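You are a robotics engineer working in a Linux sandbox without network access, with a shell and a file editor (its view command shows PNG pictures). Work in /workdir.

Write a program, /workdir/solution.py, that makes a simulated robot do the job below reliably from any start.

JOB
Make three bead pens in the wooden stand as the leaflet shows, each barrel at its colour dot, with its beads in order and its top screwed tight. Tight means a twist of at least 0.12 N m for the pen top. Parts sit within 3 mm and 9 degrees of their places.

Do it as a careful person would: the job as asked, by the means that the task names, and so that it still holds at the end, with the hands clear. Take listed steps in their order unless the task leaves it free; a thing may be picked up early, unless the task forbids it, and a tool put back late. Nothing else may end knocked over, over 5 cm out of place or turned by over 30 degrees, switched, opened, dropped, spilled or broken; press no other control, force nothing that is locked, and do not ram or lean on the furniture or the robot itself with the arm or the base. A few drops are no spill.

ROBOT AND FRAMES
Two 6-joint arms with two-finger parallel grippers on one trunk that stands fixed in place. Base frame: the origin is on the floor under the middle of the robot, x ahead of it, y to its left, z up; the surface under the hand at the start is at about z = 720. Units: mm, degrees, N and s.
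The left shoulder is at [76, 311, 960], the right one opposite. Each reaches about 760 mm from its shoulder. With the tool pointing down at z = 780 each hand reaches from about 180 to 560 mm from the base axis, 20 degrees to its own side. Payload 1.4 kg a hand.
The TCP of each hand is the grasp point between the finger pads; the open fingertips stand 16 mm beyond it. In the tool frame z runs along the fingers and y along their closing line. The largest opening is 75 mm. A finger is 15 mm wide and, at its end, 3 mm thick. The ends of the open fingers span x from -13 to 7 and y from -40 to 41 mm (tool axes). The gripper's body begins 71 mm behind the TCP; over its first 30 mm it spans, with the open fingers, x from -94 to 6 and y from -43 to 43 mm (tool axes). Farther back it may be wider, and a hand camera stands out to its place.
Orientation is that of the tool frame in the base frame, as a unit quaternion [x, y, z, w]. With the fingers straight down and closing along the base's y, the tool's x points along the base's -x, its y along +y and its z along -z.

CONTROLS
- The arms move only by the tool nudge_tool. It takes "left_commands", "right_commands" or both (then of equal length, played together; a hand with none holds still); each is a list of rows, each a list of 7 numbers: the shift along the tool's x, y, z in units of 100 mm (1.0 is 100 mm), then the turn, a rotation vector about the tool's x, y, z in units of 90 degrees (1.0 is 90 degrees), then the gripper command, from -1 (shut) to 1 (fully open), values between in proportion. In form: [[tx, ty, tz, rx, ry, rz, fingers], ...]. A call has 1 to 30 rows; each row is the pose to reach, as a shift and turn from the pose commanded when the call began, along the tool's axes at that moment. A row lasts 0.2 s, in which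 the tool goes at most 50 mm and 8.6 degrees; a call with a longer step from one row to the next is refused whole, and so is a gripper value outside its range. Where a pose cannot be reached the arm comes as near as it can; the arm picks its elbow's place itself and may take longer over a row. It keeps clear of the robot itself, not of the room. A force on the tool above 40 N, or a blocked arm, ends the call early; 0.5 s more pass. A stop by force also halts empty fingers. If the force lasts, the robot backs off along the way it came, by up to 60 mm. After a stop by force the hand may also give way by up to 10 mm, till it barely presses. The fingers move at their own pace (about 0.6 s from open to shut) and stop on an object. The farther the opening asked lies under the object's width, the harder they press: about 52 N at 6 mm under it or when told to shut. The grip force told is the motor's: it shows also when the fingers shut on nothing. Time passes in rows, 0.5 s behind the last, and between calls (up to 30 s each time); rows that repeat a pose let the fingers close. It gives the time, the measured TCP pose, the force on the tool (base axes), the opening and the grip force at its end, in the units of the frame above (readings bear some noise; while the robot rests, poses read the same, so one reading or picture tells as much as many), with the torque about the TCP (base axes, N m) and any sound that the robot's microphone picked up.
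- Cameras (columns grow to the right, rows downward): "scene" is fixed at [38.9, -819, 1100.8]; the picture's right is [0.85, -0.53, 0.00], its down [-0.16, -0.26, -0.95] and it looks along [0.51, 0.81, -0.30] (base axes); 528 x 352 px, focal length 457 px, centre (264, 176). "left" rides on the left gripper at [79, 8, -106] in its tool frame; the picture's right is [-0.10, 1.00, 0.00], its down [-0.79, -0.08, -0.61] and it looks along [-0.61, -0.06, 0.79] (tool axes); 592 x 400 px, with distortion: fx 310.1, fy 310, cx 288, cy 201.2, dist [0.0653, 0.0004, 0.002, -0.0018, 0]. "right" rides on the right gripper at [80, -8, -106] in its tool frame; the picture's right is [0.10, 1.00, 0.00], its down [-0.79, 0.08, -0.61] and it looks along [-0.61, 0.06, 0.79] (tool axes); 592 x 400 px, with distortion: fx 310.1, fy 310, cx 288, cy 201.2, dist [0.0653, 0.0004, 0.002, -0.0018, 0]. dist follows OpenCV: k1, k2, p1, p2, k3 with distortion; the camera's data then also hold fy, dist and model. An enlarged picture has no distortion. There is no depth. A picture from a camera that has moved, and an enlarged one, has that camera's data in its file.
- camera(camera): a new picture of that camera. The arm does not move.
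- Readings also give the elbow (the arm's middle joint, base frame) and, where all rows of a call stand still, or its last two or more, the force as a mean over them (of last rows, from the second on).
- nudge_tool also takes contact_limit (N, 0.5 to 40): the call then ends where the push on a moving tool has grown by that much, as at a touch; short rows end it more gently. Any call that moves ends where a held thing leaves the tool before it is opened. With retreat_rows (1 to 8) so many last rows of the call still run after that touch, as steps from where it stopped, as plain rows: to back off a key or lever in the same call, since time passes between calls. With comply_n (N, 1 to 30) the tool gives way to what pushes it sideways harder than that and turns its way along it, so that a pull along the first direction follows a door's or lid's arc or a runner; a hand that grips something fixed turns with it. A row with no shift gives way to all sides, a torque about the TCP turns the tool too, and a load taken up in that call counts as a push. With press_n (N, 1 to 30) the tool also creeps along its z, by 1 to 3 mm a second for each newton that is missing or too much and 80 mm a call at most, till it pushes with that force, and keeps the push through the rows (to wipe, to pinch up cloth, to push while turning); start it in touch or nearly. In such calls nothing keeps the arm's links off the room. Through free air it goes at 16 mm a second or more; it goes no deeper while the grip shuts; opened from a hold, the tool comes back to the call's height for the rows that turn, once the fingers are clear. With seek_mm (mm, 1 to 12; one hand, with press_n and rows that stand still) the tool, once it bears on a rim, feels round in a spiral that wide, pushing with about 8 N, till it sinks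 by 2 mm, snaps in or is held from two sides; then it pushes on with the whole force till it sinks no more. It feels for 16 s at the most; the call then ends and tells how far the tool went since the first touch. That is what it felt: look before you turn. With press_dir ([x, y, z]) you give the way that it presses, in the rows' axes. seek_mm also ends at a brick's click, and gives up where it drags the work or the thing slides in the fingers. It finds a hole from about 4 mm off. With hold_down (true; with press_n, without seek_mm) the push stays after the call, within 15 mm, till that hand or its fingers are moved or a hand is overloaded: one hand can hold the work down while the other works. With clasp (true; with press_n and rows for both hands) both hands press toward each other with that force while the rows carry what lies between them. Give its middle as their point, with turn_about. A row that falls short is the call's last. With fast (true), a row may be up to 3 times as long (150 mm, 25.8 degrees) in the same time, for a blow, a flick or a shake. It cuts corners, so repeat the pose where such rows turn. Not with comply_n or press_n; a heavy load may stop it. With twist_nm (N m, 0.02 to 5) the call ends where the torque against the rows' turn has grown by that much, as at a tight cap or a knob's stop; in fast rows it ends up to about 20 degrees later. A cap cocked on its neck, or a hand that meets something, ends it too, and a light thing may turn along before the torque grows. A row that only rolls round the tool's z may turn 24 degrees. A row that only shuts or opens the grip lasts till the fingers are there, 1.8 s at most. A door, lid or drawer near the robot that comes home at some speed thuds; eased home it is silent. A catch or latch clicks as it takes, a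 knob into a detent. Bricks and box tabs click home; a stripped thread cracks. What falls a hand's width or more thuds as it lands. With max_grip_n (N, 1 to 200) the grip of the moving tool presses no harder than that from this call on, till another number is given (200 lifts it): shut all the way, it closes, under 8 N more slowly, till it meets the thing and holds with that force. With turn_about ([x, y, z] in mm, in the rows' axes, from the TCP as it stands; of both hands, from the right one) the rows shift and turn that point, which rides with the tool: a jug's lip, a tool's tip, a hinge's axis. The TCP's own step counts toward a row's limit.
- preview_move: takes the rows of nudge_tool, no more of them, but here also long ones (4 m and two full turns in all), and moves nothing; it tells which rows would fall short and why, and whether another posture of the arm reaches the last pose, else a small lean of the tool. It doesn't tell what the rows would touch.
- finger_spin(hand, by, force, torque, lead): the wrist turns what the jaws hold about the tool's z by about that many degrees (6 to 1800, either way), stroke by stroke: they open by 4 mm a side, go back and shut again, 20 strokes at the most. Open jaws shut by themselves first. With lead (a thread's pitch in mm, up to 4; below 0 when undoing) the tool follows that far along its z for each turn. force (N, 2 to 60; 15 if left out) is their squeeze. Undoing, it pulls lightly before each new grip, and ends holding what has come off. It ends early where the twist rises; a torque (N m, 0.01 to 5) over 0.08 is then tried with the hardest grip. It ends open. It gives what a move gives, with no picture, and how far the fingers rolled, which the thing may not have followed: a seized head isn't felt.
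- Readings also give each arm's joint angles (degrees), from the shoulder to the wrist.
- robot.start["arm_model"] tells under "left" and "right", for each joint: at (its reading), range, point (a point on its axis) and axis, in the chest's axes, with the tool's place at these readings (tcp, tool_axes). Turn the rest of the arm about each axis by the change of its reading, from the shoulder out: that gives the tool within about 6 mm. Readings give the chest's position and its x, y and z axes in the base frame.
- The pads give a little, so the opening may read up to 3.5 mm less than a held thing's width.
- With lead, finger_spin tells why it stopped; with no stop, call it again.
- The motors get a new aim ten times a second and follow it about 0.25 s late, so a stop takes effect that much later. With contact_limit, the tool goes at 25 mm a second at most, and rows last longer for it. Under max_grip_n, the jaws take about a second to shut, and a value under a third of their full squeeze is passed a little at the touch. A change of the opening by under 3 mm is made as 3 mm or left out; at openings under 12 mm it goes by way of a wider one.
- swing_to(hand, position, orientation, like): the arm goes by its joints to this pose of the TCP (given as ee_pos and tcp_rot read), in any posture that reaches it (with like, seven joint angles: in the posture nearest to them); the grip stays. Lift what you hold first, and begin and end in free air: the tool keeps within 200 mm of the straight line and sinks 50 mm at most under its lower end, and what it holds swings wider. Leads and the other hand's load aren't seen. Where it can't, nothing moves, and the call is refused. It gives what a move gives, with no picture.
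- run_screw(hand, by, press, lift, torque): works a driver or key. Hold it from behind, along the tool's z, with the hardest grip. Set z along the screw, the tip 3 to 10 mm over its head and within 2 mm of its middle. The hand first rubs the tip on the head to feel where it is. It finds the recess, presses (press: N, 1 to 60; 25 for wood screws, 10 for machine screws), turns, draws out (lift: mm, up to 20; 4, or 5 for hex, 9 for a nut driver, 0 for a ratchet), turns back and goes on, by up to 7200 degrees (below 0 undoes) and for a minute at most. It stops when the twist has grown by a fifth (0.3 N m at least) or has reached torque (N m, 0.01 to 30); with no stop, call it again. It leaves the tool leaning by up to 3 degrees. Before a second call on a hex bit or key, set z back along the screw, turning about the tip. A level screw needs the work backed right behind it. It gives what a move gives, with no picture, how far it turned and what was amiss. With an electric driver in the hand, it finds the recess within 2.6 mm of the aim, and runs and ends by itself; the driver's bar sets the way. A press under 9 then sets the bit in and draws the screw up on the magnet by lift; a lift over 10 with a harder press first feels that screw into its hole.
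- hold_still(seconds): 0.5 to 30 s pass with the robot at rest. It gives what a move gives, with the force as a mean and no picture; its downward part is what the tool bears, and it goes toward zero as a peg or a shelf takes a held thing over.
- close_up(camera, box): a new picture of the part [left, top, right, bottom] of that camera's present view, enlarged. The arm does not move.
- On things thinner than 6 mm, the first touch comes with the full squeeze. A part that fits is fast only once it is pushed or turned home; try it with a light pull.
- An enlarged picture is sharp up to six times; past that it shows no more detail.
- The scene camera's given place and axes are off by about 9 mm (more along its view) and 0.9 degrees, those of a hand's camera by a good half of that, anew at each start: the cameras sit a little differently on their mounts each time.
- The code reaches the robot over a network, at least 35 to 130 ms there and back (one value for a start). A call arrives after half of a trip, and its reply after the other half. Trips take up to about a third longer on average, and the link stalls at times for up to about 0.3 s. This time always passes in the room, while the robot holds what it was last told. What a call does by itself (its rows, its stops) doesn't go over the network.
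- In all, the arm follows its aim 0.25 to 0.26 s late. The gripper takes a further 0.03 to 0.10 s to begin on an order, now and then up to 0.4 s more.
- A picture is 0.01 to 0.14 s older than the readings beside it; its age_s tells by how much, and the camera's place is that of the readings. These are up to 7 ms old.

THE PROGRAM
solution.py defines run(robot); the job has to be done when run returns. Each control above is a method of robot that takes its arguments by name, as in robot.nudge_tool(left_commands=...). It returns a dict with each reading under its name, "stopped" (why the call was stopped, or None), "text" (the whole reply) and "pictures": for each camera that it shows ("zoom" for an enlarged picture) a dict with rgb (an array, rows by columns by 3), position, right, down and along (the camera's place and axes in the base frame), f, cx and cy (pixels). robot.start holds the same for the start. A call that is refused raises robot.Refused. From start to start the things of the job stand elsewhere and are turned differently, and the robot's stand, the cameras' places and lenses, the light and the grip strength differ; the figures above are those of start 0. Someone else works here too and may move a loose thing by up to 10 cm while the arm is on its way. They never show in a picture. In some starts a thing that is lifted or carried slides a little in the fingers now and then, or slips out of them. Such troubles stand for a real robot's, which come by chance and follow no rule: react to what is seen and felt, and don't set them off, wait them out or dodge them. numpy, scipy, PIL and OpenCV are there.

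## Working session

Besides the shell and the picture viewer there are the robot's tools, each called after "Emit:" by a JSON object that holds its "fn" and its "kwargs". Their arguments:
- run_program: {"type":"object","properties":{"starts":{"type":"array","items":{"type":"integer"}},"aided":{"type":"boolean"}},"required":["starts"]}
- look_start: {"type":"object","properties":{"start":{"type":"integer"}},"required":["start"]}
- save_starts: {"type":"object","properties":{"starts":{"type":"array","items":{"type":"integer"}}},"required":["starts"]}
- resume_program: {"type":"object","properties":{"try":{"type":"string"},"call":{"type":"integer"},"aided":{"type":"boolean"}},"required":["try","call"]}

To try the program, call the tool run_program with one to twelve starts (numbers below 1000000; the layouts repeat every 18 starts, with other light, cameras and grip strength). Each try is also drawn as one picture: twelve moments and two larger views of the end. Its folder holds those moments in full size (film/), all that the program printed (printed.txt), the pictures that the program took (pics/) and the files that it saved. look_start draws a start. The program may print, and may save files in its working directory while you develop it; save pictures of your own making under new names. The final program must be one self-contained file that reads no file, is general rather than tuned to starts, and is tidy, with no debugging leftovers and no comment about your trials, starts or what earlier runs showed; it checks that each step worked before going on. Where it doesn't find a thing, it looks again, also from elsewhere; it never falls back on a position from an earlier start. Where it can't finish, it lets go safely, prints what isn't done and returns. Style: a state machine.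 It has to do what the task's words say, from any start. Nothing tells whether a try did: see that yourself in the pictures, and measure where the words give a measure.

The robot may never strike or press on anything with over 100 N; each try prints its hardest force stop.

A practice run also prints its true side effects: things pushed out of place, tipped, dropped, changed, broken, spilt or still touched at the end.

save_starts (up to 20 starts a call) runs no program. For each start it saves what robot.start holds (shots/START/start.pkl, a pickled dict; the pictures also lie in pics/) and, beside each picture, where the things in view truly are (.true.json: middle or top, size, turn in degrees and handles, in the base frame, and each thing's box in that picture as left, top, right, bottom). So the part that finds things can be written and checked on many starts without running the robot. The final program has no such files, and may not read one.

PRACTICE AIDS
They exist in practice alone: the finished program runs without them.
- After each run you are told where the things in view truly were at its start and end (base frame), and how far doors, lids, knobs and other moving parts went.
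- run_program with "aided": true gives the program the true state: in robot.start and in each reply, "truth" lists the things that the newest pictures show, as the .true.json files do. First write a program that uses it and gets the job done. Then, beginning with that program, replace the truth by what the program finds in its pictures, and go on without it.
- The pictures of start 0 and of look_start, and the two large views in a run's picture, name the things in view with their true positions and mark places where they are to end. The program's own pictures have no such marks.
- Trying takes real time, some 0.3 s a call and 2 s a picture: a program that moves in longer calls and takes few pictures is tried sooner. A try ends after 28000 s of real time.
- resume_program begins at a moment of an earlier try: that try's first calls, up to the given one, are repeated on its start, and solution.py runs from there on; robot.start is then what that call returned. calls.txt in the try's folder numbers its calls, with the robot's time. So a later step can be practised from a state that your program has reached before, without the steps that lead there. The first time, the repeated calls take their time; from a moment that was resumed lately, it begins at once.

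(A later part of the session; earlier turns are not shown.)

```bash
cd /workdir; cat dev/v3.py; cat b.sh; cat dev/hooks.py; cat dev/r3.py; sed -n 1,128p src/05_things.py
```

```text
from fin import *
run='/workdir/runs/'+sys.argv[1]; t0,t1=float(sys.argv[2]),float(sys.argv[3]); step=int(sys.argv[4]) if len(sys.argv)>4 else 1
calls,P=pics(run); ims=[]
import json
for n,t,f in [p for p in P if t0<=p[1]<=t1][::step]:
    im=np.array(Image.open(f).convert('RGB').rotate(180).resize((296,200))); cv2.putText(im,'%d %.0fs'%(n,t),(2,12),0,0.45,(255,0,0),1); ims.append(im)
print(len(ims)); ims=ims[:42]
while len(ims)%6: ims.append(ims[0]*0)
Image.fromarray(np.vstack([np.hstack(ims[k:k+6]) for k in range(0,len(ims),6)])).save('/tmp/m.png')
#!/bin/bash
cd /workdir; cat src/[0-8]*.py "$@" > solution.py; python3 -m py_compile solution.py

import pickle,time,os,io
np.set_printoptions(precision=2,suppress=True,linewidth=160)
VIEWS=[]; CALLS=[]; TAG=['']; ARMS={}
_vi=View.__init__
def _vinit(self,arm,q,picture):
    _vi(self,arm,q,picture)
    VIEWS.append(dict(side=arm.side,q=q.copy(),errors=arm.errors.copy(),white=arm.white.copy(),width=arm.width,pic={k:v for k,v in picture.items() if k!='rgb'},t=arm.reply['time_s'],tag=caller(),call=COUNT[0]))
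View.__init__=_vinit
COUNT=[0]
_rd=Arm.read
def _read(self,reply):
    _rd(self,reply); p,rot=self.pose()
    if CALLS: CALLS[-1].update(side=self.side,p=p,yt=np.array(yaw_and_tilt(rot)),q=self.q.copy(),aim=self.aim.copy(),aimp=self.true_pose(self.aim)[0],force=self.force,torque=np.array(reply[self.side+'_ft_torque']),w=self.width,sq=self.squeeze)
Arm.read=_read
class Proxy:
    def __init__(s,robot): s._r=robot; s.start=robot.start; s.Refused=robot.Refused
    def __getattr__(s,name):
        f=getattr(s._r,name)
        def g(**k):
            COUNT[0]+=1
            fr=sys._getframe(1); st=[]
            while fr and len(st)<5: st.append(fr.f_code.co_name); fr=fr.f_back
            e=dict(n=COUNT[0],name=name,tag=TAG[0],stack='<'.join(st),rows=len(k.get('left_commands',k.get('right_commands',[])))); CALLS.append(e)
            r=f(**k)
            e.update(t=r.get('time_s'),stopped=r.get('stopped'),notes=[l for l in r['text'].split('\n') if not l.startswith(('left_','right_','time_s','chest'))][:4] if name not in('close_up','camera') else [],truth=r.get('truth'))
            return r
        return g
import sys
def save_log(robot,**more):
    pickle.dump(dict(views=VIEWS,calls=CALLS,start=START[0],**more),open('log.pkl','wb'))
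START=[None]
def wrap_robot(robot):
    START[0]=robot.start; return Proxy(robot)
def _names(): return {id(v):k for k,v in globals().items() if isinstance(v,(type,Shape)) and getattr(v,'__module__','')==View.__module__}
def snap(obj,label=''):
    names=_names()
    class P(pickle.Pickler):
        def persistent_id(s,o):
            if isinstance(o,Proxy): return 'robot'
            if isinstance(o,type) and o.__name__=='Refused': return 'refused'
            if isinstance(o,np.ndarray) and o.ndim==3 and o.dtype==np.uint8: return 'none'
            return names.get(id(o))
    with open('snap_%d.pkl'%COUNT[0],'wb') as f: P(f,4).dump((obj,COUNT[0],START[0]))
    if label: print('snap',COUNT[0],label)
def unsnap(robot,path):
    class U(pickle.Unpickler):
        def persistent_load(s,k): return robot if k=='robot' else robot.Refused if k=='refused' else None if k=='none' else globals()[k]
        def find_class(s,m,n): return robot.Refused if n.endswith('Refused') else super().find_class(m,n)
    obj,COUNT[0],START[0]=U(open(path,'rb')).load(); return obj
def show(arm,tag=''):
    p,rot=arm.pose(); r=arm.reply
    print(tag,r['time_s'],arm.side[0],p,np.array(yaw_and_tilt(rot)),'F',arm.force,'w',arm.width,arm.squeeze,r['stopped'] or '')
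def tell(robot,name,near,tag=''):
    for cam in ('left','right','scene'):
        T=robot.camera(camera=cam).get('truth') or []
        c=[t for t in T if name in t['name'] and np.linalg.norm(np.array(t['centre'])-near)<35]
        if c: break
    print('  truth',tag,[(t['name'],t['centre'],t['tilt'],t['yaw']) for t in c])
def resume(robot):
    import glob
    for f in [f for g in SNAPS for f in glob.glob('/workdir/runs/'+g)]:
        try: obj=unsnap(robot,f)
        except Exception as e: continue
        if all(np.abs(np.array(robot.start[a.side+'_joint angles'])[JOINTS]-a.q).max()<0.6 for a in obj.arms) and abs(max(a.reply['time_s'] for a in obj.arms)-robot.start['time_s'])<3:
            print('resumed',f); return obj
    raise SystemExit('no snapshot')
DBG=[]
def dbg(*a):
    TAG[0]=' '.join(str(x) for x in a[:2] if isinstance(x,str))
    line='%4d '%COUNT[0]+' '.join('%.2f'%x if isinstance(x,(float,np.floating)) else str(np.round(x,1)) if isinstance(x,np.ndarray) else str(x) for x in a)
    open('dbg.txt','a').write(line+'\n')
def caller():
    fr=sys._getframe(2)
    while fr.f_code.co_name in('look','<listcomp>','<genexpr>','_vinit'): fr=fr.f_back
    return fr.f_code.co_name
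def STATE(arm):
    if 'truth' not in arm.reply: return
    v=arm.look(4,at=arm.locate(HEEL)-20*UP); T=CALLS[-1]['truth'] or []; p=arm.locate(HEEL)
    c=[t for t in T if np.linalg.norm(np.array(t['centre'])[:2]-p[:2])<20 and ('top' in t['name'] or 'barrel' in t['name'])]
    dbg('  st',[(t['name'][4],t['centre'],t['foot_top_z'],t['yaw']) for t in c])
def HOOK(job,state): pass
SHORT=0
RES=[]; FULL=[0.7]
FORCE=[False]
def PULL(pen,shape):
    if FORCE[0] and shape is CAP: raise Trouble("forced")
def PEEK(job,pen,stance): stance.turner.look(4,at=pen.waist+15*UP)

Arm.squeeze=property(lambda s: s.reply[s.side+'_grip_force'])

class Abort(Exception): pass
TROUBLES=[0]; SHORT=0; LIMIT=16
def HOOK(job,state):
    n=state.__name__
    if n=='choose': snap(job); save_log(job.arms[0].robot)
    if n=='recover': TROUBLES[0]+=1
    if TROUBLES[0]>LIMIT or COUNT[0]>2800: raise Abort('too many troubles')
def run(robot):
    robot=wrap_robot(robot)
    try: Job(robot).run()
    except Abort as e: print('ABORT',e)
    finally: save_log(robot)

# ---------------------------------------------------------------- the things of the job

TABLE_Z = 720.0
MAT_Z = 726.0
BENCH = np.array([[140.0, -640.0], [760.0, 640.0]])


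@dataclass(frozen=True)
class Shape:
    """A part with its axis along z: the profile lists (radius, height above its middle)."""
    width: float
    height: float
    profile: tuple
    sides: int = 24

    def hull(self, facing=0.0):
        return np.vstack([circle(r, z, self.sides, facing + 180 / self.sides) for r, z in self.profile])

    @property
    def mouth(self):
        """How far from the middle the bore begins."""
        return self.height / 2 - 0.7


def mirrored(*profile):
    return tuple((r, side * z) for r, z in profile for side in (1, -1))


ROUND = Shape(16.0, 14.0, mirrored((8, 0), (7.7, 2.1), (6.9, 4.0), (5.6, 5.7), (3.9, 7)))
FACETED = Shape(16.0, 14.0, mirrored((9.1, 2.5), (5.2, 7)), 6)
FLAT = Shape(18.0, 8.0, mirrored((8.9, 2.0), (8.0, 2.9), (4.5, 4.1)))
CAP = Shape(12.0, 14.0, ((6.0, -7), (6.0, 4.5), (5.5, 5.8), (3.8, 6.6)), 12)
BORE = 1.9

# Shape and colour of each kind of loose part, and the colour of the light; colours are relative to the mat.
KINDS = {
    "white": (ROUND, (0.98, 1.02, 1.12)),
    "red": (ROUND, (0.80, 0.15, 0.17)),
    "blue": (ROUND, (0.20, 0.39, 0.89)),
    "yellow": (ROUND, (0.98, 0.89, 0.22)),
    "green": (ROUND, (0.29, 0.66, 0.35)),
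    "pink": (FACETED, (0.99, 0.62, 0.86)),
    "teal": (FACETED, (0.16, 0.60, 0.65)),
    "purple": (FACETED, (0.52, 0.29, 0.84)),
    "gold": (FLAT, (0.99, 0.90, 0.46)),
    "black": (FLAT, (0.21, 0.21, 0.24)),
    "top": (CAP, (0.85, 0.83, 0.86)),
}
LIGHT = np.float32([0.94, 0.98, 1.08])
BALLS = [kind for kind, (shape, _) in KINDS.items() if shape in (ROUND, FACETED)]
BARREL_HUES = {"pink": 18.0, "purple": 76.0, "teal": 180.0}

# What goes on each barrel, from the bottom up.
LEAFLET = {
    "pink": ("white", "pink", "gold", "red", "top"),
    "teal": ("blue", "gold", "white", "teal", "top"),
    "purple": ("purple", "yellow", "green", "black", "top"),
}

STAND_TOP_Z = 766.0
RACK_TOP_Z = 750.0
SOCKET_FLOOR_Z = 732.0
SOCKET_RADIUS = 5.25
SOCKET_PITCH = 70.0
DOT_FROM_SOCKET = np.array([-27.0, 0.0, -15.0])
BARREL_RADIUS = 5.0
BARREL_LENGTH = 84.0
ROD_RADIUS = 1.5
ROD_LENGTH = 56.0
COLLAR = 4.0
NIB = 14.0

# Corners of what is fixed round the stand: x and y from its middle, z from the floor.
MAT = np.array([[-160, -419, TABLE_Z - 50], [116, 419, MAT_Z]])
TABLE = np.array([[-208, -900, TABLE_Z - 50], [400, 900, TABLE_Z]])
FIXTURES = np.array([
    [[-28, -106, MAT_Z], [28, 106, STAND_TOP_Z]],
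    [[-35, -112, MAT_Z], [35, 112, MAT_Z + 10]],
    [[64, -347, MAT_Z], [96, -193, RACK_TOP_Z]],
    [[-90, 480, TABLE_Z], [170, 720, TABLE_Z + 110]],
    [[215, -900, TABLE_Z], [600, 900, TABLE_Z + 380]],
])
RACK = np.array([80.0, -270.0, MAT_Z])
PINS = np.array([(x, y, MAT_Z) for x in (-110, -50, 10) for y in (190, 245, 300)])

# The slab that the arms stand on, and how far from it the robot wants its readings to stay.
PLATE = np.array([[-194, -424, 809], [155, 424, 855]])
PLATE_MARGIN = 11.0
BEFORE_PLATE = 205.0

# Within this distance from an arm's base its shoulder alone cannot lower the hand.
UNDER_SHOULDER = 220.0

# A finger in the tool's frame: the rear corner of its tip, and (z, x of its front edge, thickness) up to its root.
FINGERTIP = np.array([6.0, 1.4, 16.0])
HEEL = FINGERTIP * [1, 0, 1]
TIP_WIDTH = 11.0
FINGER = ((16, -5, 3), (12, -9, 4), (7, -14, 5.5), (0, -21, 7), (-7, -28, 9.5), (-14, -35, 13), (-21, -42, 16.5),
          (-29, -51, 20), (-36, -61, 23), (-44, -78, 27), (-51, -92, 29), (-62, -92, 29))

# The corners of a finger's last stretch, with y from its pad: first those of its tip.
FINGER_END = np.array([(6, 0, 16), (-6.5, 0, 16), (6, 3.5, 16), (-4.5, 3.5, 16),
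                       (6, 0, -8), (-27.7, 0, -8), (6.5, 5.5, -8), (-27.5, 5.5, -8)])

# How far a held part may be from where it is thought to be, along its own camera's line of sight.
DEPTH_DOUBT = 2.5

# How far under its neck a barrel is carried.
BARREL_GRIP = 15.0

# Where between the pads a barrel is held still, and at which tilt and height.
HOLD_POINT = np.array([1.0, 0.0, 12.0])
HOLD_TILT = 71.0
HOLD_Z = 786.0

# How far below a top's middle the fingers reach when they turn it, and how wide they open to go back.
TURN_RISE = 5.0
TURN_OPENING = 21.0

# The twist that makes a top tight (N m), and by how much the last strokes together have to exceed it.
TIGHT = 0.12
EXCESS = 0.13

# How far a top sinks in a turn, how far it is turned at most, and how long a stroke is once the grip may slip.
THREAD_PITCH = 0.5
MOST_TURN = 2400.0
SHORT_STROKE = 45.0
```

```bash
cd /workdir; cat src/50_room.py
```

```text
# ---------------------------------------------------------------- the room and ways through it

@dataclass(eq=False)
class Part:
    """A loose bead, top or barrel. Its mark lies rise above its middle; axis is None while unknown."""
    kind: str
    mark: Mark
    rise: float = 0.0
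    axis: np.ndarray = None
    facing: float = 0.0
    barrel: bool = False

    @property
    def centre(self):
        return self.mark.at - self.rise * UP

    @property
    def shape(self):
        return KINDS[self.kind][0]

    @property
    def upright(self):
        return self.axis is not None and self.axis[2] > 0.98

    @property
    def rest(self):
        """How far its middle is above what it lies on."""
        if self.axis is None:
            return self.shape.height / 2
        return -(self.shape.hull(self.facing) @ frame(self.axis).T)[:, 2].min()

    def suits(self, yaw):
        """Whether a hand with this heading would close squarely on it."""
        return self.shape is not FACETED or not self.upright or abs(wrap(yaw - self.facing - 30, 60)) < 13


@dataclass(eq=False)
class Pen:
    """A place in the stand and what has been built there."""
    colour: str
    socket: Mark
    seated: bool = False
    layers: int = 0
    turned: float = 0.0
    twist: float = 0.0
    excess: float = 0.0
    tight: bool = False

    @property
    def due(self):
        """What it needs next: its barrel, a kind of part, or None for the screwing."""
        return ("barrel", *LEAFLET[self.colour], None)[self.seated + self.layers]

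    @property
    def neck(self):
        return self.socket.at * [1, 1, 0] + (SOCKET_FLOOR_Z + BARREL_LENGTH - COLLAR) * UP

    @property
    def tip(self):
        return self.neck + (COLLAR + ROD_LENGTH) * UP

    @property
    def waist(self):
        return self.socket.at * [1, 1, 0] + HOLD_Z * UP

    @property
    def crown(self):
        """The middle of its top."""
        return self.filled(4) + (CAP.height / 2 + 0.5) * UP

    def filled(self, count):
        """The point of the rod up to which its first beads reach."""
        return self.neck + (COLLAR + sum(KINDS[kind][0].height for kind in LEAFLET[self.colour][:count])) * UP

    def middle(self, layer):
        return self.crown if layer == 4 else (self.filled(layer) + self.filled(layer + 1)) / 2

    def hulls(self, layer):
        """Points that span the part of a layer, and points that span what is under it."""
        barrel = self.neck + np.vstack([circle(BARREL_RADIUS, z) for z in (COLLAR, -14)])
        return [self.middle(k) + KINDS[LEAFLET[self.colour][k]][0].hull() if k >= 0 else barrel
                for k in (layer, layer - 1)]


def finger_points(opening):
    """Points on the skin of both fingers, in the tool's frame."""
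    return np.array([(x, side * (opening / 2 + y), z) for z, front, thickness in FINGER
                     for x in np.linspace(FINGERTIP[0], front, 3 + int(-front / 14))
                     for side in (-1, 1) for y in (0, thickness / 2, thickness)])


def hand_balls():
    """Balls (x, y, z, radius) that fill the gripper's body, its motor and its camera."""
    body = [(x, y, -86, 17) for x in (-8, -32, -56, -80) for y in (-28, 0, 28)]
    motor = [(-44, 0, z, 33) for z in (-120, -140, -160)]
    bracket = [(x, 0, -141 + x / 14, 8) for x in (0, 15, 30, 45, 60)]
    camera = [(x, y, z, 8) for x, z in ((86, -114), (94, -124), (75, -122), (83, -133)) for y in (-13, 0, 13)]
    return np.array(body + motor + bracket + camera, float)


def body(arm, q, opening, load=(), shift=np.zeros(3)):
    """Centres and radii of balls that stand for an arm at joint angles q, with what it carries."""
    p, rot, axes, joints = arm.chain.links(q)
    p = p + rot @ shift
    fingers = finger_points(opening)
    balls = np.vstack([np.c_[fingers, np.zeros(len(fingers))], hand_balls(), *load])
    share = np.linspace(0, 1, 9)[:, None]
    forearm = joints[..., 2:3, :] * (1 - share) + joints[..., 3:4, :] * share
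    wrist = joints[..., 4:5, :] + np.array([[-22], [0], [22]]) * axes[..., 4:5, :]
    link = (wrist[..., :1, :] + joints[..., 3:4, :]) / 2
    centres = np.concatenate([p[..., None, :] + balls[:, :3] @ rot.swapaxes(-1, -2), forearm, link, wrist], -2)
    return centres, np.r_[balls[:, 3], np.full(9, 47.0), np.full(4, 40.0)]


def true_body(arm, q, opening, load=()):
    """The same where the arm truly is when its joints read q."""
    return body(arm, q + arm.bend(q), opening, load, arm.errors[12:15])


def apart(still, moving):
    """The gap between each ball of the moving body and the still one."""
    (their_centres, their_radii), (centres, radii) = still, moving
    return np.min([cKDTree(their_centres[their_radii == r]).query(centres, distance_upper_bound=150)[0] - r
                   for r in np.unique(their_radii)], 0) - radii


def box_distance(points, low, high):
    out = np.maximum(low - points, points - high)
    return np.linalg.norm(np.maximum(out, 0), axis=-1) + np.minimum(out.max(-1), 0)


class Room:
    """What is known to stand where, and which poses and paths keep clear of it."""

    def __init__(self, arms):
        self.arms = arms
        self.pens, self.parts, self.barrels = [], [], []
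        self.tried, self.empty_grips = [], []
        # Until the stand has been seen, the board counts as far away.
        self.origin, self.axes = np.array([2000.0, 0.0, 0.0]), np.eye(3)

    def other(self, arm):
        return self.arms[arm is self.arms[0]]

    def align(self):
        """Takes the board's place from the sockets."""
        at = np.array(sorted((pen.socket.at for pen in self.pens), key=lambda p: p[1]))
        self.origin, self.axes = at.mean(0) * [1, 1, 0], turn(UP, heading(at[-1] - at[0]) - 90)

    def on_board(self, points):
        return self.origin + np.asarray(points, float) @ self.axes.T

    def local(self, points):
        return (points - self.origin) @ self.axes

    def off_mat(self, points):
        """How far points are outside the mat's edge; below zero within."""
        return box_distance(self.local(points)[..., :2], *MAT[:, :2])

    def floor(self, points):
        return np.where(self.off_mat(points) < 0, MAT_Z, TABLE_Z)

    def gaps(self, points, ignore=()):
        """The distance of points from the nearest thing on the table."""
        posts = [(part.centre, 0, 9.5) for part in self.parts if part not in ignore]
        for barrel in self.barrels:
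            if barrel not in ignore:
                posts += [(barrel.mark.at - 75 * UP, 75, 5), (barrel.mark.at, COLLAR + ROD_LENGTH, 2)]
        for pen in self.pens:
            if pen.seated and pen not in ignore:
                posts += [(pen.neck - 50 * UP, 50, 5), (pen.neck + 10 * UP, 54, 9.5 if pen.layers else 2)]
        posts += [(pin, 4, 1.5) for pin in self.on_board(PINS)]
        local = self.local(points)
        gaps = box_distance(points, *PLATE)
        for low, high in FIXTURES:
            gaps = np.minimum(gaps, box_distance(local, low, high))
        for foot, height, radius in posts:
            gaps = np.minimum(gaps, box_distance(points, foot, foot + height * UP) - radius)
        return gaps

    def clearance(self, arm, q, opening, ignore=(), load=(), hands_gap=20.0):
        """How far an arm at q keeps from everything; fingertips count as 6 mm off the mat when on it.

        The robot keeps clear of itself by its readings, so these count for the plate and the other arm.
        """
        centres, radii = true_body(arm, q, opening, load)
        local = self.local(centres)
        floor = np.minimum(box_distance(local, *MAT), box_distance(local, *TABLE)) + 6 * (radii == 0)
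        as_read, other = body(arm, q, opening, load), self.other(arm)
        gaps = np.minimum.reduce([self.gaps(centres, ignore), floor, box_distance(as_read[0], *PLATE) - PLATE_MARGIN])
        if np.isfinite(hands_gap):
            gaps = np.minimum(gaps, apart(body(other, other.q, other.width), as_read) + radii - hands_gap)
        return (gaps - radii).min(-1)

    @staticmethod
    def postures(arm, p, rot):
        """Joint angles for tool poses, and a cost that is endless out of reach and grows near limits."""
        q, miss = arm.joints_for(p, rot)
        limits = arm.chain.limits + np.outer(np.arange(6) == 2, [16, -18])
        room = np.minimum(q - limits[:, 0], limits[:, 1] - q).min(-1)
        return q, np.where((miss < 0.5) & (room > 4), np.maximum(1 - room / 24, 0) ** 2 * 3, np.inf)

    def way_to(self, arm, p, yaw, tilt, load=(), hands_gap=20.0, least=4.0):
        """A joint path to a pose: the lowest that keeps clear, or else the one that keeps clearest; or None."""
        here, axes = arm.pose()
        ends = [(here, *yaw_and_tilt(axes)), (p, yaw, tilt)]
        best = None
        for height, back in [(0, 0)] + list(itertools.product((810, 870, 930, 980), (0, 50, 110))):
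            stops = []
            for at, its_yaw, its_tilt in ends:
                if at[2] < height - 10:
                    top = at * [1, 1, 0] + height * UP - back * unit((at - arm.chain.base) * [1, 1, 0])
                    top[0] = max(top[0], BEFORE_PLATE)
                    stops.append((top, its_yaw, its_tilt))
            if height and not stops:
                continue
            path, miss = arm.route(stops + ends[1:])
            if miss.max() > 1 or path[:, 2].max() > 160:
                continue
            whole = np.vstack([arm.q, path])
            gaps = self.clearance(arm, whole, max(arm.width, arm.opening), (), load, hands_gap)
            steps = np.linalg.norm(np.diff(arm.chain.pose(whole)[0], axis=0), axis=1)
            gone = np.r_[0, np.cumsum(steps)]
            need = np.minimum(28, np.minimum(gaps[0] + 0.2 * gone, gaps[-1] + 0.2 * (gone[-1] - gone)) - 4)
            spare = (gaps - need).min()
            if spare >= 0:
                return path
            if gaps[1:-1].min(initial=99) > least and (best is None or spare > best[0]):
                best = spare, path

    def hidden(self, eye, target, ignore):
        """Whether something stands in the line of sight, for one eye or many."""
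        sight = target + np.linspace(0.1, 1, 30)[:, None] * (eye - target)[..., None, :]
        return self.gaps(sight, ignore).min(-1) < 4

    def viewpoints(self, arm, target, yaw, tilt, distance, ignore=(), sway=(40, 20, 70)):
        """Tool poses (position, yaw, tilt) that show the target, those nearest to the wish first."""
        steps = np.array(list(itertools.product(*(np.linspace(-1, 1, n) for n in (9, 7, 5)))))
        yaws, tilts, distances = (steps * sway + [yaw, tilt, distance]).T
        rot = attitude(yaws, tilts)
        eye = target - distances[:, None] * (rot @ arm.mount_axes @ unit(np.array([0, -0.33, 1])))
        p = eye - rot @ arm.mount_at
        q, cost = self.postures(arm, p, rot)
        cost = cost + (steps ** 2) @ [3, 1.5, 1]
        if any(isinstance(thing, Pen) for thing in ignore):
            cost[np.abs(unit((eye - target) * [1, 1, 0]) @ self.axes[:, 0]) < 0.24] += 4
        for k in np.argsort(cost)[:np.isfinite(cost).sum()]:
            if not self.hidden(eye[k], target, ignore) and self.clearance(arm, q[k], arm.opening) > 25:
                yield p[k], yaws[k], tilts[k]
```

```bash
cd /workdir; ls runs | sed 's/_start.*//' | uniq -c | tail -12; ls runs/041_start123 | head -50; grep -n "stance\|merit\|TROUBLE\|STATE screw" runs/041_start123/dbg.txt | cut -c1-200 | tail -30; ls dev
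```

```text
      5 034
     12 035
      1 036
      6 037
     12 038
     12 039
     12 040
     12 041
     12 042
      1 043
      1 044
     12 045
calls.txt
dbg.txt
film
film.png
log.pkl
pics
printed.txt
snap_1026.pkl
snap_128.pkl
snap_1326.pkl
snap_1387.pkl
snap_161.pkl
snap_1745.pkl
snap_1825.pkl
snap_191.pkl
snap_2034.pkl
snap_232.pkl
snap_289.pkl
snap_375.pkl
snap_430.pkl
snap_475.pkl
snap_531.pkl
snap_578.pkl
snap_630.pkl
snap_669.pkl
snap_714.pkl
snap_757.pkl
snap_839.pkl
snap_880.pkl
snap_925.pkl
snap_95.pkl
snap_981.pkl
solution.py
133: 343 TROUBLE the purple part does not go on the purple pen
438: 823 TROUBLE the black part does not come over the rod of the purple pen
596:1026 STATE screw pink None 1432.00
597:1028 merit [  5.5   5.9   6.5   7.6  11.3  13.3  13.6  14.1  14.4  15.1  15.9  17.   21.3  23.2  25.7  32.3  55.2  97.4 281.1]
598:1028 stance left -80.00 60.00 60.00 20.00
652:1326 STATE screw teal None 1836.10
653:1327 merit [10.7 11.9 13.2 14.1 14.1 14.5 14.7 16.2 17.  18.  20.6 26.1 29.8 47.2 84.3]
654:1327 stance right 30.00 40.00 0.00 -80.00
661:1370 TROUBLE the left hand has no room to turn
671:1387 STATE screw teal None 1931.60
672:1388 merit [10.7 11.9 13.2 14.1 14.1 14.5 14.7 16.2 17.  18.  20.6 26.1 29.8 47.2 84.3]
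673:1388 stance left -30.00 55.00 80.00 50.00
719:1728 TROUBLE the right hand has no room to turn
729:1745 STATE screw teal None 2344.50
730:1746 merit [10.7 11.9 13.2 14.1 14.1 14.5 14.7 16.2 17.  18.  20.6 26.1 29.8 47.2 84.3]
731:1746 stance right 20.00 40.00 -10.00 -80.00
749:1825 STATE screw purple None 2484.20
750:1826 merit [ 3.5  4.4  5.6  7.2  8.1 10.1 10.8 11.8 12.3 12.7 14.2 15.4 15.7 16.8 20.9 23.9 45.2 51.  60.1 79.2]
751:1826 stance right 90.00 50.00 -10.00 -70.00
an1.py
an2.py
arm0.py
bh.py
bk.py
bk2.py
bk3.py
bk4.py
cal.pkl
calls.py
ck.py
d1.py
d2.py
d3.py
data.py
devlib.py
dp.py
e1.py
e2.py
e3.py
e4.py
e41.py
e42.py
e5.py
e6.py
ed.py
ev.py
ev2.py
fd.py
fe.py
ff.py
fg.py
fh.py
fin.py
final_A.py
g1.py
g2.py
gp.py
gp2.py
hm.py
hm2.py
hooks.py
jl.py
jq.py
kin.py
ld.py
ld2.py
lib0.py
lint.py
ms.py
notes.py
ow.py
p1.py
pairs.py
pf.py
pics.py
pp.py
r1.py
r2.py
r3.py
r4.py
s1.py
s2.py
s3.py
s4.py
s5.py
sc.py
sheet.py
sil.py
sil2.py
sil3.py
sil4.py
sil5.py
sn.py
src_042
st1.py
st2.py
st3.py
strip.py
stu.py
t1.py
t2.py
t3.py
t4.py
t5.py
t_barrel.py
t_barrel0.py
t_bead.py
t_motion.py
t_pen.py
t_screw.py
t_survey.py
t_survey2.py
th.py
truth.py
v1.py
v2.py
v3.py
where.py
```

```bash
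cd /workdir; for d in runs/045_*; do echo "== $d $(tail -1 $d/calls.txt | cut -c1-80)"; grep -h "Trouble" $d/printed.txt | grep -i "turn\|top of\|barrel" ; done; ls -la --time-style=full-iso runs/045_*/printed.txt | awk '{print $7,$9}'
```

```text
== runs/045_start138 1748 2332.2 s nudge_tool
== runs/045_start139 1611 2684.2 s nudge_tool
Trouble at 1692 s: the fingers do not hold the pink barrel
Trouble at 1832 s: the fingers did not stay on the top of the pink pen
== runs/045_start140 1810 2512.4 s nudge_tool
Trouble at 1872 s: the right hand has no room to turn
== runs/045_start141 2202 3133.2 s nudge_tool
Trouble at 1682 s: the top of the pink pen does not get tight
Trouble at 1908 s: the left hand has no room to turn
Trouble at 2010 s: the left hand has no room to turn
Trouble at 2087 s: the top of the teal pen is not to be seen
Trouble at 2162 s: the top of the teal pen is not to be seen
Trouble at 2262 s: the left hand has no room to turn
Trouble at 2375 s: the right hand has no room to turn
Trouble at 2458 s: the fingers do not hold the teal barrel
Trouble at 2503 s: the teal barrel is not to be seen
Trouble at 2752 s: the left hand has no room to turn
== runs/045_start142 1601 2423.7 s nudge_tool
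== runs/045_start143 1556 2434.6 s nudge_tool
Trouble at 1671 s: the left hand has no room to turn
Trouble at 2128 s: the left hand has no room to turn
== runs/045_start144 1641 2449.5 s nudge_tool
Trouble at 2266 s: the right hand has no room to turn
== runs/045_start145 1426 2224.5 s nudge_tool
== runs/045_start146 1678 2737.1 s nudge_tool
Trouble at 285 s: the teal barrel is not to be seen over its socket
== runs/045_start147 1921 3156.2 s nudge_tool
Trouble at 2548 s: the right hand has no room to turn
== runs/045_start148 1703 2731.0 s nudge_tool
== runs/045_start149 1494 2222.9 s nudge_tool
21:27:11.376912838 runs/045_start138/printed.txt
21:26:31.492911380 runs/045_start139/printed.txt
21:37:07.648934631 runs/045_start140/printed.txt
21:51:29.154720145 runs/045_start141/printed.txt
21:18:34.476893945 runs/045_start142/printed.txt
21:21:39.788900718 runs/045_start143/printed.txt
21:27:02.320912507 runs/045_start144/printed.txt
21:14:32.448885100 runs/045_start145/printed.txt
21:31:33.692922425 runs/045_start146/printed.txt
21:34:52.396929688 runs/045_start147/printed.txt
21:25:00.912908069 runs/045_start148/printed.txt
21:12:04.292879685 runs/045_start149/printed.txt
```

```bash
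cd /workdir; sed -n 652,750p runs/041_start123/dbg.txt | cut -c1-170; cat dev/r4.py; cat dev/r2.py; nproc
```

```text
1326 STATE screw teal None 1836.10
1327 merit [10.7 11.9 13.2 14.1 14.1 14.5 14.7 16.2 17.  18.  20.6 26.1 29.8 47.2 84.3]
1327 stance right 30.00 40.00 0.00 -80.00
1335 holder waist [ 0.4  4.4 -3. ] True [-0.5 -0.4  0.2] 9.00 51.10 [-0.3 -0.3  1. ]
1340   top 0.69 [ 4.9 -1.1]
1344   top 0.44 [-1.2 -4.8]
1348   top 0.77 [ 3.  -1.7]
1348   centre [-4.9  0.6 -0.3] [np.float64(-0.1), np.float64(0.3), np.float64(-0.1), np.float64(-0.3)]
1356 stroke [1.  1.1 1.1] [-0.5 -2.1 -0.2] 80 M 0.06 w 21.2 [-6.3  2.5 -2.4] 0.00 -80.00 []
1370 TROUBLE the left hand has no room to turn
1370 STATE recover teal None 1900.80
1370 STATE leave teal None 1900.80
1378 STATE inspect teal None 1916.70
1384 pen moved pink [-1.6 -0.   0. ]
1384 pen moved teal [ 1.  -2.5 -0. ]
1384 pen moved purple [-2.2 -1.4 -0. ]
1387 check top 0.69 [1.2 0.1] gap 0.23
1387 STATE resume teal None 1931.60
1387 STATE choose teal None 1931.60
1387 STATE screw teal None 1931.60
1388 merit [10.7 11.9 13.2 14.1 14.1 14.5 14.7 16.2 17.  18.  20.6 26.1 29.8 47.2 84.3]
1388 stance left -30.00 55.00 80.00 50.00
1398 holder waist [ 5.4 -4.8 -6. ] True [-0.4 -0.4 -0.3] 9.00 51.00 [-0.4  0.8 -0.3]
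1404   top 0.75 [ 3.1 -1. ]
1408   top 0.66 [ 6.8 -4.1]
1412   top 0.73 [ 3.9 -2. ]
1412   centre [ 6.6  4.1 -3.7] [np.float64(-0.0), np.float64(-1.1), np.float64(-0.6), np.float64(1.8), np.float64(0.8), np.float64(-0.5)]
1430 stroke [ 0.2  0.  -0.6] [ 1.6 -2.1 -2. ] 31 M 0.04 w 21.1 [ 4.   2.6 -1.1] 80.00 50.00 []
1444 stroke [ 0.2  0.2 -0.1] [-0.1 -2.9 -3.5] 31 M 0.11 w 21.1 [ 5.8  2.1 -0.3] 80.00 50.00 []
1450 stroke [-1.6  0.1  1.1] [ 2.2 -2.2 -2.2] 30 M 0.08 w 21.1 [ 5.3  2.6 -1.1] 80.00 50.00 []
1458 stroke [-0.5 -0.4 -1.3] [-1.2 -0.5  1. ] 30 M 0.09 w 11.1 [4.2 1.8 0.5] 80.00 50.00 []
1464 stroke [-0.9 -1.  -0.1] [-1.4 -0.3  2.1] 30 M 0.07 w 11.1 [3.7 1.6 0.6] 80.00 50.00 []
1474 stroke [0.8 0.2 0.4] [-0.7  0.4  2.2] 30 M 0.13 w 11.3 [3.4 0.7 2.2] 80.00 50.00 []
1480 stroke [-0.7  0.1 -0.1] [-1.1 -0.3  2.3] 30 M 0.10 w 11.1 [4.1 1.5 0.5] 80.00 50.00 []
1484 stroke [-1.6 -0.6 -0.2] [-1.6 -0.1  1.6] 30 M 0.09 w 11.1 [2.5 2.2 2.1] 80.00 50.00 []
1490 stroke [ 0.3 -0.3 -1.3] [-1.2 -0.3  1.3] 30 M 0.06 w 11.3 [1.3 1.  2.6] 80.00 50.00 []
1494 stroke [ 1.1  0.5 -0.8] [-0.5  0.   0.9] 29 M 0.10 w 11.1 [4.2 1.2 2. ] 80.00 50.00 []
1504 stroke [-1.  -0.5 -0.8] [-0.8 -0.3  0.8] 30 M 0.11 w 11.1 [3.1 0.2 1.7] 80.00 50.00 []
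1512 stroke [0.7 0.5 1.1] [-0.1  0.2  3. ] 30 M 0.09 w 11.3 [2.1 2.6 0.8] 80.00 50.00 []
1522 stroke [ 0.3 -0.1  0.7] [-0.6 -0.8  2.4] 30 M 0.09 w 11.1 [-0.3  0.5  0.7] 80.00 50.00 []
1532 stroke [ 0.6  0.7 -0.2] [0.  0.5 1.3] 30 M 0.09 w 11.1 [2.  1.  1.5] 80.00 50.00 []
1544 stroke [ 0.1  0.  -1. ] [-0.6  0.   0.5] 29 M 0.09 w 11.3 [2.8 1.3 1. ] 80.00 50.00 []
1554 stroke [-1.1 -0.2 -1.3] [-1.  -0.2  0.8] 29 M 0.10 w 11.1 [1.6 1.  1.5] 80.00 50.00 []
1566 stroke [ 0.3  0.  -0.4] [-0.   0.1  1.4] 29 M 0.10 w 11.1 [1.  1.8 2.5] 80.00 50.00 []
1570 stroke [ 0.3 -0.3 -0.5] [-0.8  0.   1. ] 29 M 0.10 w 11.3 [2.1 0.1 2.5] 80.00 50.00 []
1574 stroke [1.5 0.6 0.2] [-0.1  0.3  1.8] 29 M 0.09 w 11.1 [2.  0.1 2.2] 80.00 50.00 []
1580 stroke [ 1.2 -0.1  0.3] [-0.5 -0.   2.2] 29 M 0.09 w 11.1 [1.8 0.4 2.6] 80.00 50.00 []
1588 stroke [-0.7 -1.3 -1. ] [-1.7 -0.6  0.2] 29 M 0.10 w 11.3 [ 0.5 -0.2  3.6] 80.00 50.00 []
1598 stroke [0.1 0.3 0.8] [-0.4  0.5  1.9] 29 M 0.15 w 11.1 [1.2 0.  2.9] 80.00 50.00 []
1614 stroke [ 1.2  0.5 -0.2] [0.5 0.9 2. ] 29 M 0.13 w 11.1 [1.2 1.5 1.6] 80.00 50.00 []
1620 stroke [1.6 0.6 1.5] [0.  0.2 2.6] 29 M 0.12 w 11.3 [1.8 1.1 3.7] 80.00 50.00 []
1624 stroke [-1.  -0.2  1.2] [-1.5 -0.2  2.8] 29 M 0.11 w 11.1 [ 0.5 -0.2  3.2] 80.00 50.00 []
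1628 stroke [ 0.1 -0.8  0.9] [-1.6 -0.   1.9] 29 M 0.14 w 11.1 [ 0.3 -0.1  2.9] 80.00 50.00 []
1632 stroke [ 0.7  1.  -0.9] [-0.8  0.9  0.4] 29 M 0.09 w 11.3 [1.6 0.1 3.7] 80.00 50.00 []
1636 stroke [-0.1 -1.3 -0.4] [-1.7 -0.1  1.5] 29 M 0.09 w 11.1 [0.7 0.4 4. ] 80.00 50.00 []
1640 stroke [0.2 0.2 0.9] [-1.2  1.1  1.9] 29 M 0.12 w 11.1 [ 0.  -0.3  4.1] 80.00 50.00 []
1652 stroke [0.3 0.  1.6] [-0.6  0.7  2.8] 29 M 0.10 w 11.2 [0.5 0.7 4.1] 80.00 50.00 []
1658 stroke [-0.1 -0.3  0.2] [-1.3  0.7  1.8] 29 M 0.09 w 11.1 [0.2 0.4 4.3] 80.00 50.00 []
1664 stroke [-0.6 -0.2 -0.6] [-1.1  0.3  0.3] 29 M 0.05 w 11.1 [0.2 0.2 3.9] 80.00 50.00 []
1668 stroke [-0.6  0.5  0.5] [-0.8  1.1  1.6] 29 M 0.07 w 11.3 [ 1.  -1.3  4. ] 80.00 50.00 []
1676 stroke [0.9 0.7 1.5] [0.2 1.  2.6] 29 M 0.11 w 11.1 [0.5 0.  4.7] 80.00 50.00 []
1680 stroke [ 1.2 -0.4 -1.3] [-1.1  0.2 -0.5] 29 M 0.13 w 11.1 [0.7 0.1 3.9] 80.00 50.00 []
1686 stroke [0.1 0.2 1.5] [-0.4  1.1  2.7] 29 M 0.09 w 11.2 [0.8 0.4 4.8] 80.00 50.00 []
1690 stroke [-0.3 -0.5 -0.5] [-0.9  0.1  1. ] 29 M 0.12 w 11.1 [ 1.1 -0.5  4. ] 80.00 50.00 []
1694 stroke [ 1.4 -0.5 -0.3] [-1.   0.4  0.7] 29 M 0.08 w 11.1 [ 0.5 -0.1  5.3] 80.00 50.00 []
1698 stroke [-0.2 -0.2  0.6] [-0.9  1.4  1.8] 29 M 0.13 w 11.3 [-0.2 -0.9  4.5] 80.00 50.00 []
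1714 stroke [ 0.4 -0.3 -3. ] [-0.6  0.6 -1.6] 29 M 0.11 w 11.1 [ 0.4 -0.1  5.5] 80.00 50.00 []
1728 TROUBLE the right hand has no room to turn
1728 STATE recover teal None 2312.90
1728 STATE leave teal None 2312.90
1736 STATE inspect teal None 2329.40
1742 pen moved pink [-0.1  0.7 -0. ]
1742 pen moved teal [ 2.9 -0.3 -0. ]
1742 pen moved purple [-0.7 -1.  -0. ]
1745 check top 0.75 [-3.  -2.3] gap 0.21
1745 STATE resume teal None 2344.50
1745 STATE choose teal None 2344.50
1745 STATE screw teal None 2344.50
1746 merit [10.7 11.9 13.2 14.1 14.1 14.5 14.7 16.2 17.  18.  20.6 26.1 29.8 47.2 84.3]
1746 stance right 20.00 40.00 -10.00 -80.00
1755 holder waist [-0.7  4.1 -4. ] True [-0.7  0.1 -1. ] 9.00 51.10 [ 0.  -0.4  1.5]
1760   top 0.74 [-2.7 -2.6]
1764   top 0.48 [ 0.2 -9.6]
1768   top 0.71 [-3.2 -2.1]
1768   centre [ 2.6 -0.7 -6.1] [np.float64(0.3), np.float64(-2.6), np.float64(-0.1), np.float64(5.5), np.float64(1.8), np.float64(-2.5)]
1776 stroke [-0.5  1.9  0.3] [-1.6 -2.5  1.9] 70 M 0.07 w 21.2 [-7.1  1.3 -1. ] -10.00 -80.00 []
1780 stroke [ 0.7  0.2 -0.3] [-1.  -2.3  1.5] 71 M 0.08 w 21.2 [-8.   1.9 -0.9] -10.00 -80.00 []
1784 stroke [ 1.4  0.3 -0.4] [-1.8 -1.2  0.7] 70 M 0.09 w 21.2 [-8.4  1.7 -1.4] -10.00 -80.00 []
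1788 stroke [ 1.6 -0.4  0.3] [ 1.3 -0.7  0.8] 70 M 0.11 w 11.1 [-6.4  1.3 -0.2] -10.00 -80.00 []
1792 stroke [-1.9 -0.2  1.1] [0.5 0.9 1.4] 70 M 0.12 w 11.2 [-7.1  2.  -0.4] -10.00 -80.00 []
1800 stroke [-0.3 -1.   0.6] [ 0.3 -0.6  1.5] 69 M 0.12 w 11.1 [-6.2  1.8 -0.2] -10.00 -80.00 []
1804 stroke [-0.7  1.1 -0.9] [ 0.3  0.2 -0.6] 69 M 0.23 w 11.3 [-6.8  1.6  0.3] -10.00 -80.00 []
1810 stroke [-1.4 -0.2 -0.8] [0.6 0.1 0.2] 45 M 0.25 w 11.2 [-8.3  1.8  0.6] -35.00 -80.00 []
1814 stroke [ 0.6 -1.   1.4] [ 0.6 -1.   1.4] 45 M 0.26 w 11.1 [-7.3  1.1  0.1] -35.00 -80.00 []
1814 STATE leave teal None 2459.40
1825 check top 0.74 [ 0.8 -2. ] gap 0.20
1825 STATE choose teal None 2484.20
1825 STATE screw purple None 2484.20
1826 merit [ 3.5  4.4  5.6  7.2  8.1 10.1 10.8 11.8 12.3 12.7 14.2 15.4 15.7 16.8 20.9 23.9 45.2 51.  60.1 79.2]

SNAPS=['042_start130/snap_731.pkl','042_start127/snap_754.pkl']
def HOOK(job,state):
    if state.__name__=='choose':
        HOOK.n=getattr(HOOK,'n',0)+1
        if all(p.layers==5 for p in job.room.pens) or COUNT[0]>HOOK.end: raise SystemError('done')
def run(robot):
    robot=wrap_robot(robot); job=resume(robot); FORCE[0]=True; HOOK.end=COUNT[0]+330
    job.look_round=job.choose; job.faults=(Trouble,robot.Refused)
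    try: job.run()
    except SystemError as e: print(e)
    finally: save_log(robot)

class Abort(Exception): pass
_t0=time.time(); TROUBLES=[0]; ONLY=None; SHORT=150
def HOOK(job,state):
    n=state.__name__
    if n=='choose': snap(job); save_log(job.arms[0].robot)
    if n=='recover': TROUBLES[0]+=1
    if TROUBLES[0]>9: raise Abort('too many troubles')
    if n=='choose' and ONLY and all(p.layers==5 or p in job.given_up for p in job.room.pens):
        job.given_up+=[p for p in job.room.pens if p.colour not in ONLY]
def run(robot):
    robot=wrap_robot(robot)
    try: Job(robot).run()
    except Abort as e: print('ABORT',e)
    finally: save_log(robot)
2
```

```bash
cd /workdir; grep -h "no room to turn" -B3 runs/04[0-2]_*/dbg.txt | cut -c1-190 | head -120
```

```text
1210   top 0.72 [-1.2  0.2]
1214   top 0.71 [-0.9  0.2]
1214   centre [ 0.4  1.2 -0.3] [np.float64(0.2), np.float64(0.2), np.float64(-0.0), np.float64(-0.1), np.float64(-0.2), np.float64(-0.1)]
1222 TROUBLE the right hand has no room to turn
--
1261   top 0.68 [0.6 0.5]
1265   top 0.70 [0.6 0.5]
1265   centre [ 0.6 -0.7  0.1] [np.float64(0.0), np.float64(-0.1), np.float64(0.0), np.float64(0.0), np.float64(-0.0), np.float64(0.0)]
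1271 TROUBLE the right hand has no room to turn
--
1067 stroke [ 0.  -0.7  0.7] [-1.6 -0.7  0.2] 78 M 0.07 w 11.3 [-4.8 -5.4 -0.2] 90.00 11.85 []
1071 stroke [ 0.7  0.6 -1.5] [-0.7 -0.1 -1.7] 78 M 0.21 w 11.0 [-3.2 -4.   0.4] 90.00 11.85 []
1075 stroke [1.  0.2 0.7] [-0.7 -0.1  0.5] 78 M 0.18 w 11.0 [-3.5 -4.8 -0.8] 90.00 11.85 []
1081 TROUBLE the right hand has no room to turn
--
2141   top 0.71 [-0.2 -2.7]
2145   top 0.76 [-1.  -2.8]
2145   centre [-2.8 -0.2 -0.2] [np.float64(0.2), np.float64(-0.5), np.float64(-0.1), np.float64(0.2), np.float64(0.2), np.float64(0.4)]
2153 TROUBLE the right hand has no room to turn
--
1651 stroke [-1.5 -0.3 -1.4] [ 1.5  0.6 -1.4] 61 M 0.13 w 11.2 [-6.5  0.8  0. ] -40.00 -100.00 []
1655 stroke [ 0.6 -1.4 -0.4] [ 0.6 -1.4 -0.5] 60 M 0.05 w 11.2 [-6.4  2.   0.2] -40.00 -100.00 []
1659 stroke [0.9 1.8 0.2] [ 1.1  0.5 -0.3] 60 M 0.11 w 10.9 [-5.2  0.8  0.1] -40.00 -100.00 []
1662 TROUBLE the left hand has no room to turn
--
1788 stroke [ 0.4  1.1 -1.2] [ 1.5  0.3 -1. ] 60 M 0.14 w 11.2 [-5.3  1.   0. ] -40.00 -100.00 []
1794 stroke [-0.9  0.6  1.2] [0.5 1.4 0.7] 60 M 0.22 w 11.2 [-5.5  1.3  0.1] -40.00 -100.00 []
1798 stroke [ 0.3 -1.7 -0.8] [-0.  -0.3 -1. ] 45 M 0.14 w 11.2 [-4.5  0.3  0.3] -55.00 -100.00 []
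1801 TROUBLE the left hand has no room to turn
--
2296 stroke [ 0.8 -1.  -1.1] [-0.3 -2.6  1.6] 40 M 0.05 w 21.1 [-6.6  1.4 -0.1] -50.00 -90.00 []
2300 stroke [-0.7 -0.3  1. ] [-1.4 -1.7  0.4] 40 M 0.07 w 21.1 [-6.3  1.5 -0.3] -50.00 -90.00 []
2304 stroke [ 1.2 -0.3  0.7] [ 2.3  1.8 -0.5] 40 M 0.08 w 11.2 [-4.7  2.1  0.4] -50.00 -90.00 []
2309 TROUBLE the left hand has no room to turn
--
1724 stroke [-0.6  0.3 -0.5] [2.4 0.3 1.5] 50 M 0.05 w 21.1 [-4.4  3.6 -0.2] 50.00 0.00 []
1730 stroke [-0.5 -0.5 -1.1] [1.2 1.  0.5] 49 M 0.04 w 21.1 [-5.   3.2 -1.4] 50.00 0.00 []
1734 stroke [ 0.7  0.6 -0. ] [ 1.9 -0.6 -0.4] 43 M 0.32 w 11.2 [-4.7  2.8  0.3] 45.00 0.00 []
1739 TROUBLE the left hand has no room to turn
--
1645 stroke [-1.9  0.  -0.9] [-1.   0.  -1.1] 69 M 0.07 w 10.9 [5.7 2.2 0.4] 50.00 -20.00 []
1651 stroke [ 0.5  0.2 -0.3] [ 0.7 -0.3 -0.2] 69 M 0.17 w 11.2 [7.1 2.5 0.5] 50.00 -20.00 []
1657 stroke [-0.8 -0.3  0.2] [-0.5 -0.1  0.4] 44 M 0.19 w 11.1 [6.2 1.3 1.2] 25.00 -20.00 []
1660 TROUBLE the right hand has no room to turn
--
1718 stroke [ 0.2 -0.2 -1.3] [-1.   1.3 -2.5] 80 M 0.06 w 21.1 [ 2.7  1.7 -0.4] 40.00 -40.00 []
1722 stroke [-0.6 -0.3 -0.6] [-0.1  4.  -3.7] 79 M 0.05 w 21.1 [5.1 2.9 0. ] 40.00 -40.00 []
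1730 stroke [-0.  -0.2  0.2] [ 0.5  0.3 -0.3] 43 M 0.26 w 11.1 [3.9 2.  0.7] 5.00 -40.00 []
1733 TROUBLE the right hand has no room to turn
--
1348   top 0.77 [ 3.  -1.7]
1348   centre [-4.9  0.6 -0.3] [np.float64(-0.1), np.float64(0.3), np.float64(-0.1), np.float64(-0.3)]
1356 stroke [1.  1.1 1.1] [-0.5 -2.1 -0.2] 80 M 0.06 w 21.2 [-6.3  2.5 -2.4] 0.00 -80.00 []
1370 TROUBLE the left hand has no room to turn
--
1694 stroke [ 1.4 -0.5 -0.3] [-1.   0.4  0.7] 29 M 0.08 w 11.1 [ 0.5 -0.1  5.3] 80.00 50.00 []
1698 stroke [-0.2 -0.2  0.6] [-0.9  1.4  1.8] 29 M 0.13 w 11.3 [-0.2 -0.9  4.5] 80.00 50.00 []
1714 stroke [ 0.4 -0.3 -3. ] [-0.6  0.6 -1.6] 29 M 0.11 w 11.1 [ 0.4 -0.1  5.5] 80.00 50.00 []
1728 TROUBLE the right hand has no room to turn
--
1725 stroke [ 0.4  0.1 -0.5] [ 0.3 -3.1  1.6] 30 M 0.06 w 10.9 [-4.4  0.8 -3.1] -40.00 -70.00 []
1733 stroke [0.7 0.  0.9] [-0.  -2.9  1.8] 30 M 0.09 w 10.9 [-2.9  0.9 -0.2] -40.00 -70.00 []
1745 stroke [-0.4  0.4 -0.4] [ 0.3 -2.2 -0.3] 30 M 0.06 w 11.0 [-2.5  1.   0.5] -40.00 -70.00 []
1759 TROUBLE the left hand has no room to turn
--
2029 stroke [0.2 0.2 0.5] [0.9 2.9 3.2] 80 M 0.06 w 21.1 [-7.6 -3.  -1. ] 50.00 -30.00 ['stops so far: 2']
2037 stroke [1.5 0.4 1.6] [-0.3 -0.   2.1] 80 M 0.05 w 11.0 [-3.5 -1.2  1.1] 50.00 -30.00 ['stops so far: 2']
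2041 stroke [ 0.1 -0.   0.1] [-2.4  1.2 -1.2] 80 M 0.02 w 11.4 [-0.5  0.6  0.4] 50.00 -30.00 ['stops so far: 2']
2055 TROUBLE the right hand has no room to turn
--
 992   top 0.68 [-1.4  0.2]
 996   top 0.67 [-1.8 -0.1]
 996   centre [-0.9  1.5  2.8] [np.float64(-0.2), np.float64(-0.8), np.float64(0.0), np.float64(0.2), np.float64(0.4), np.float64(0.4)]
1005 TROUBLE the right hand has no room to turn
```

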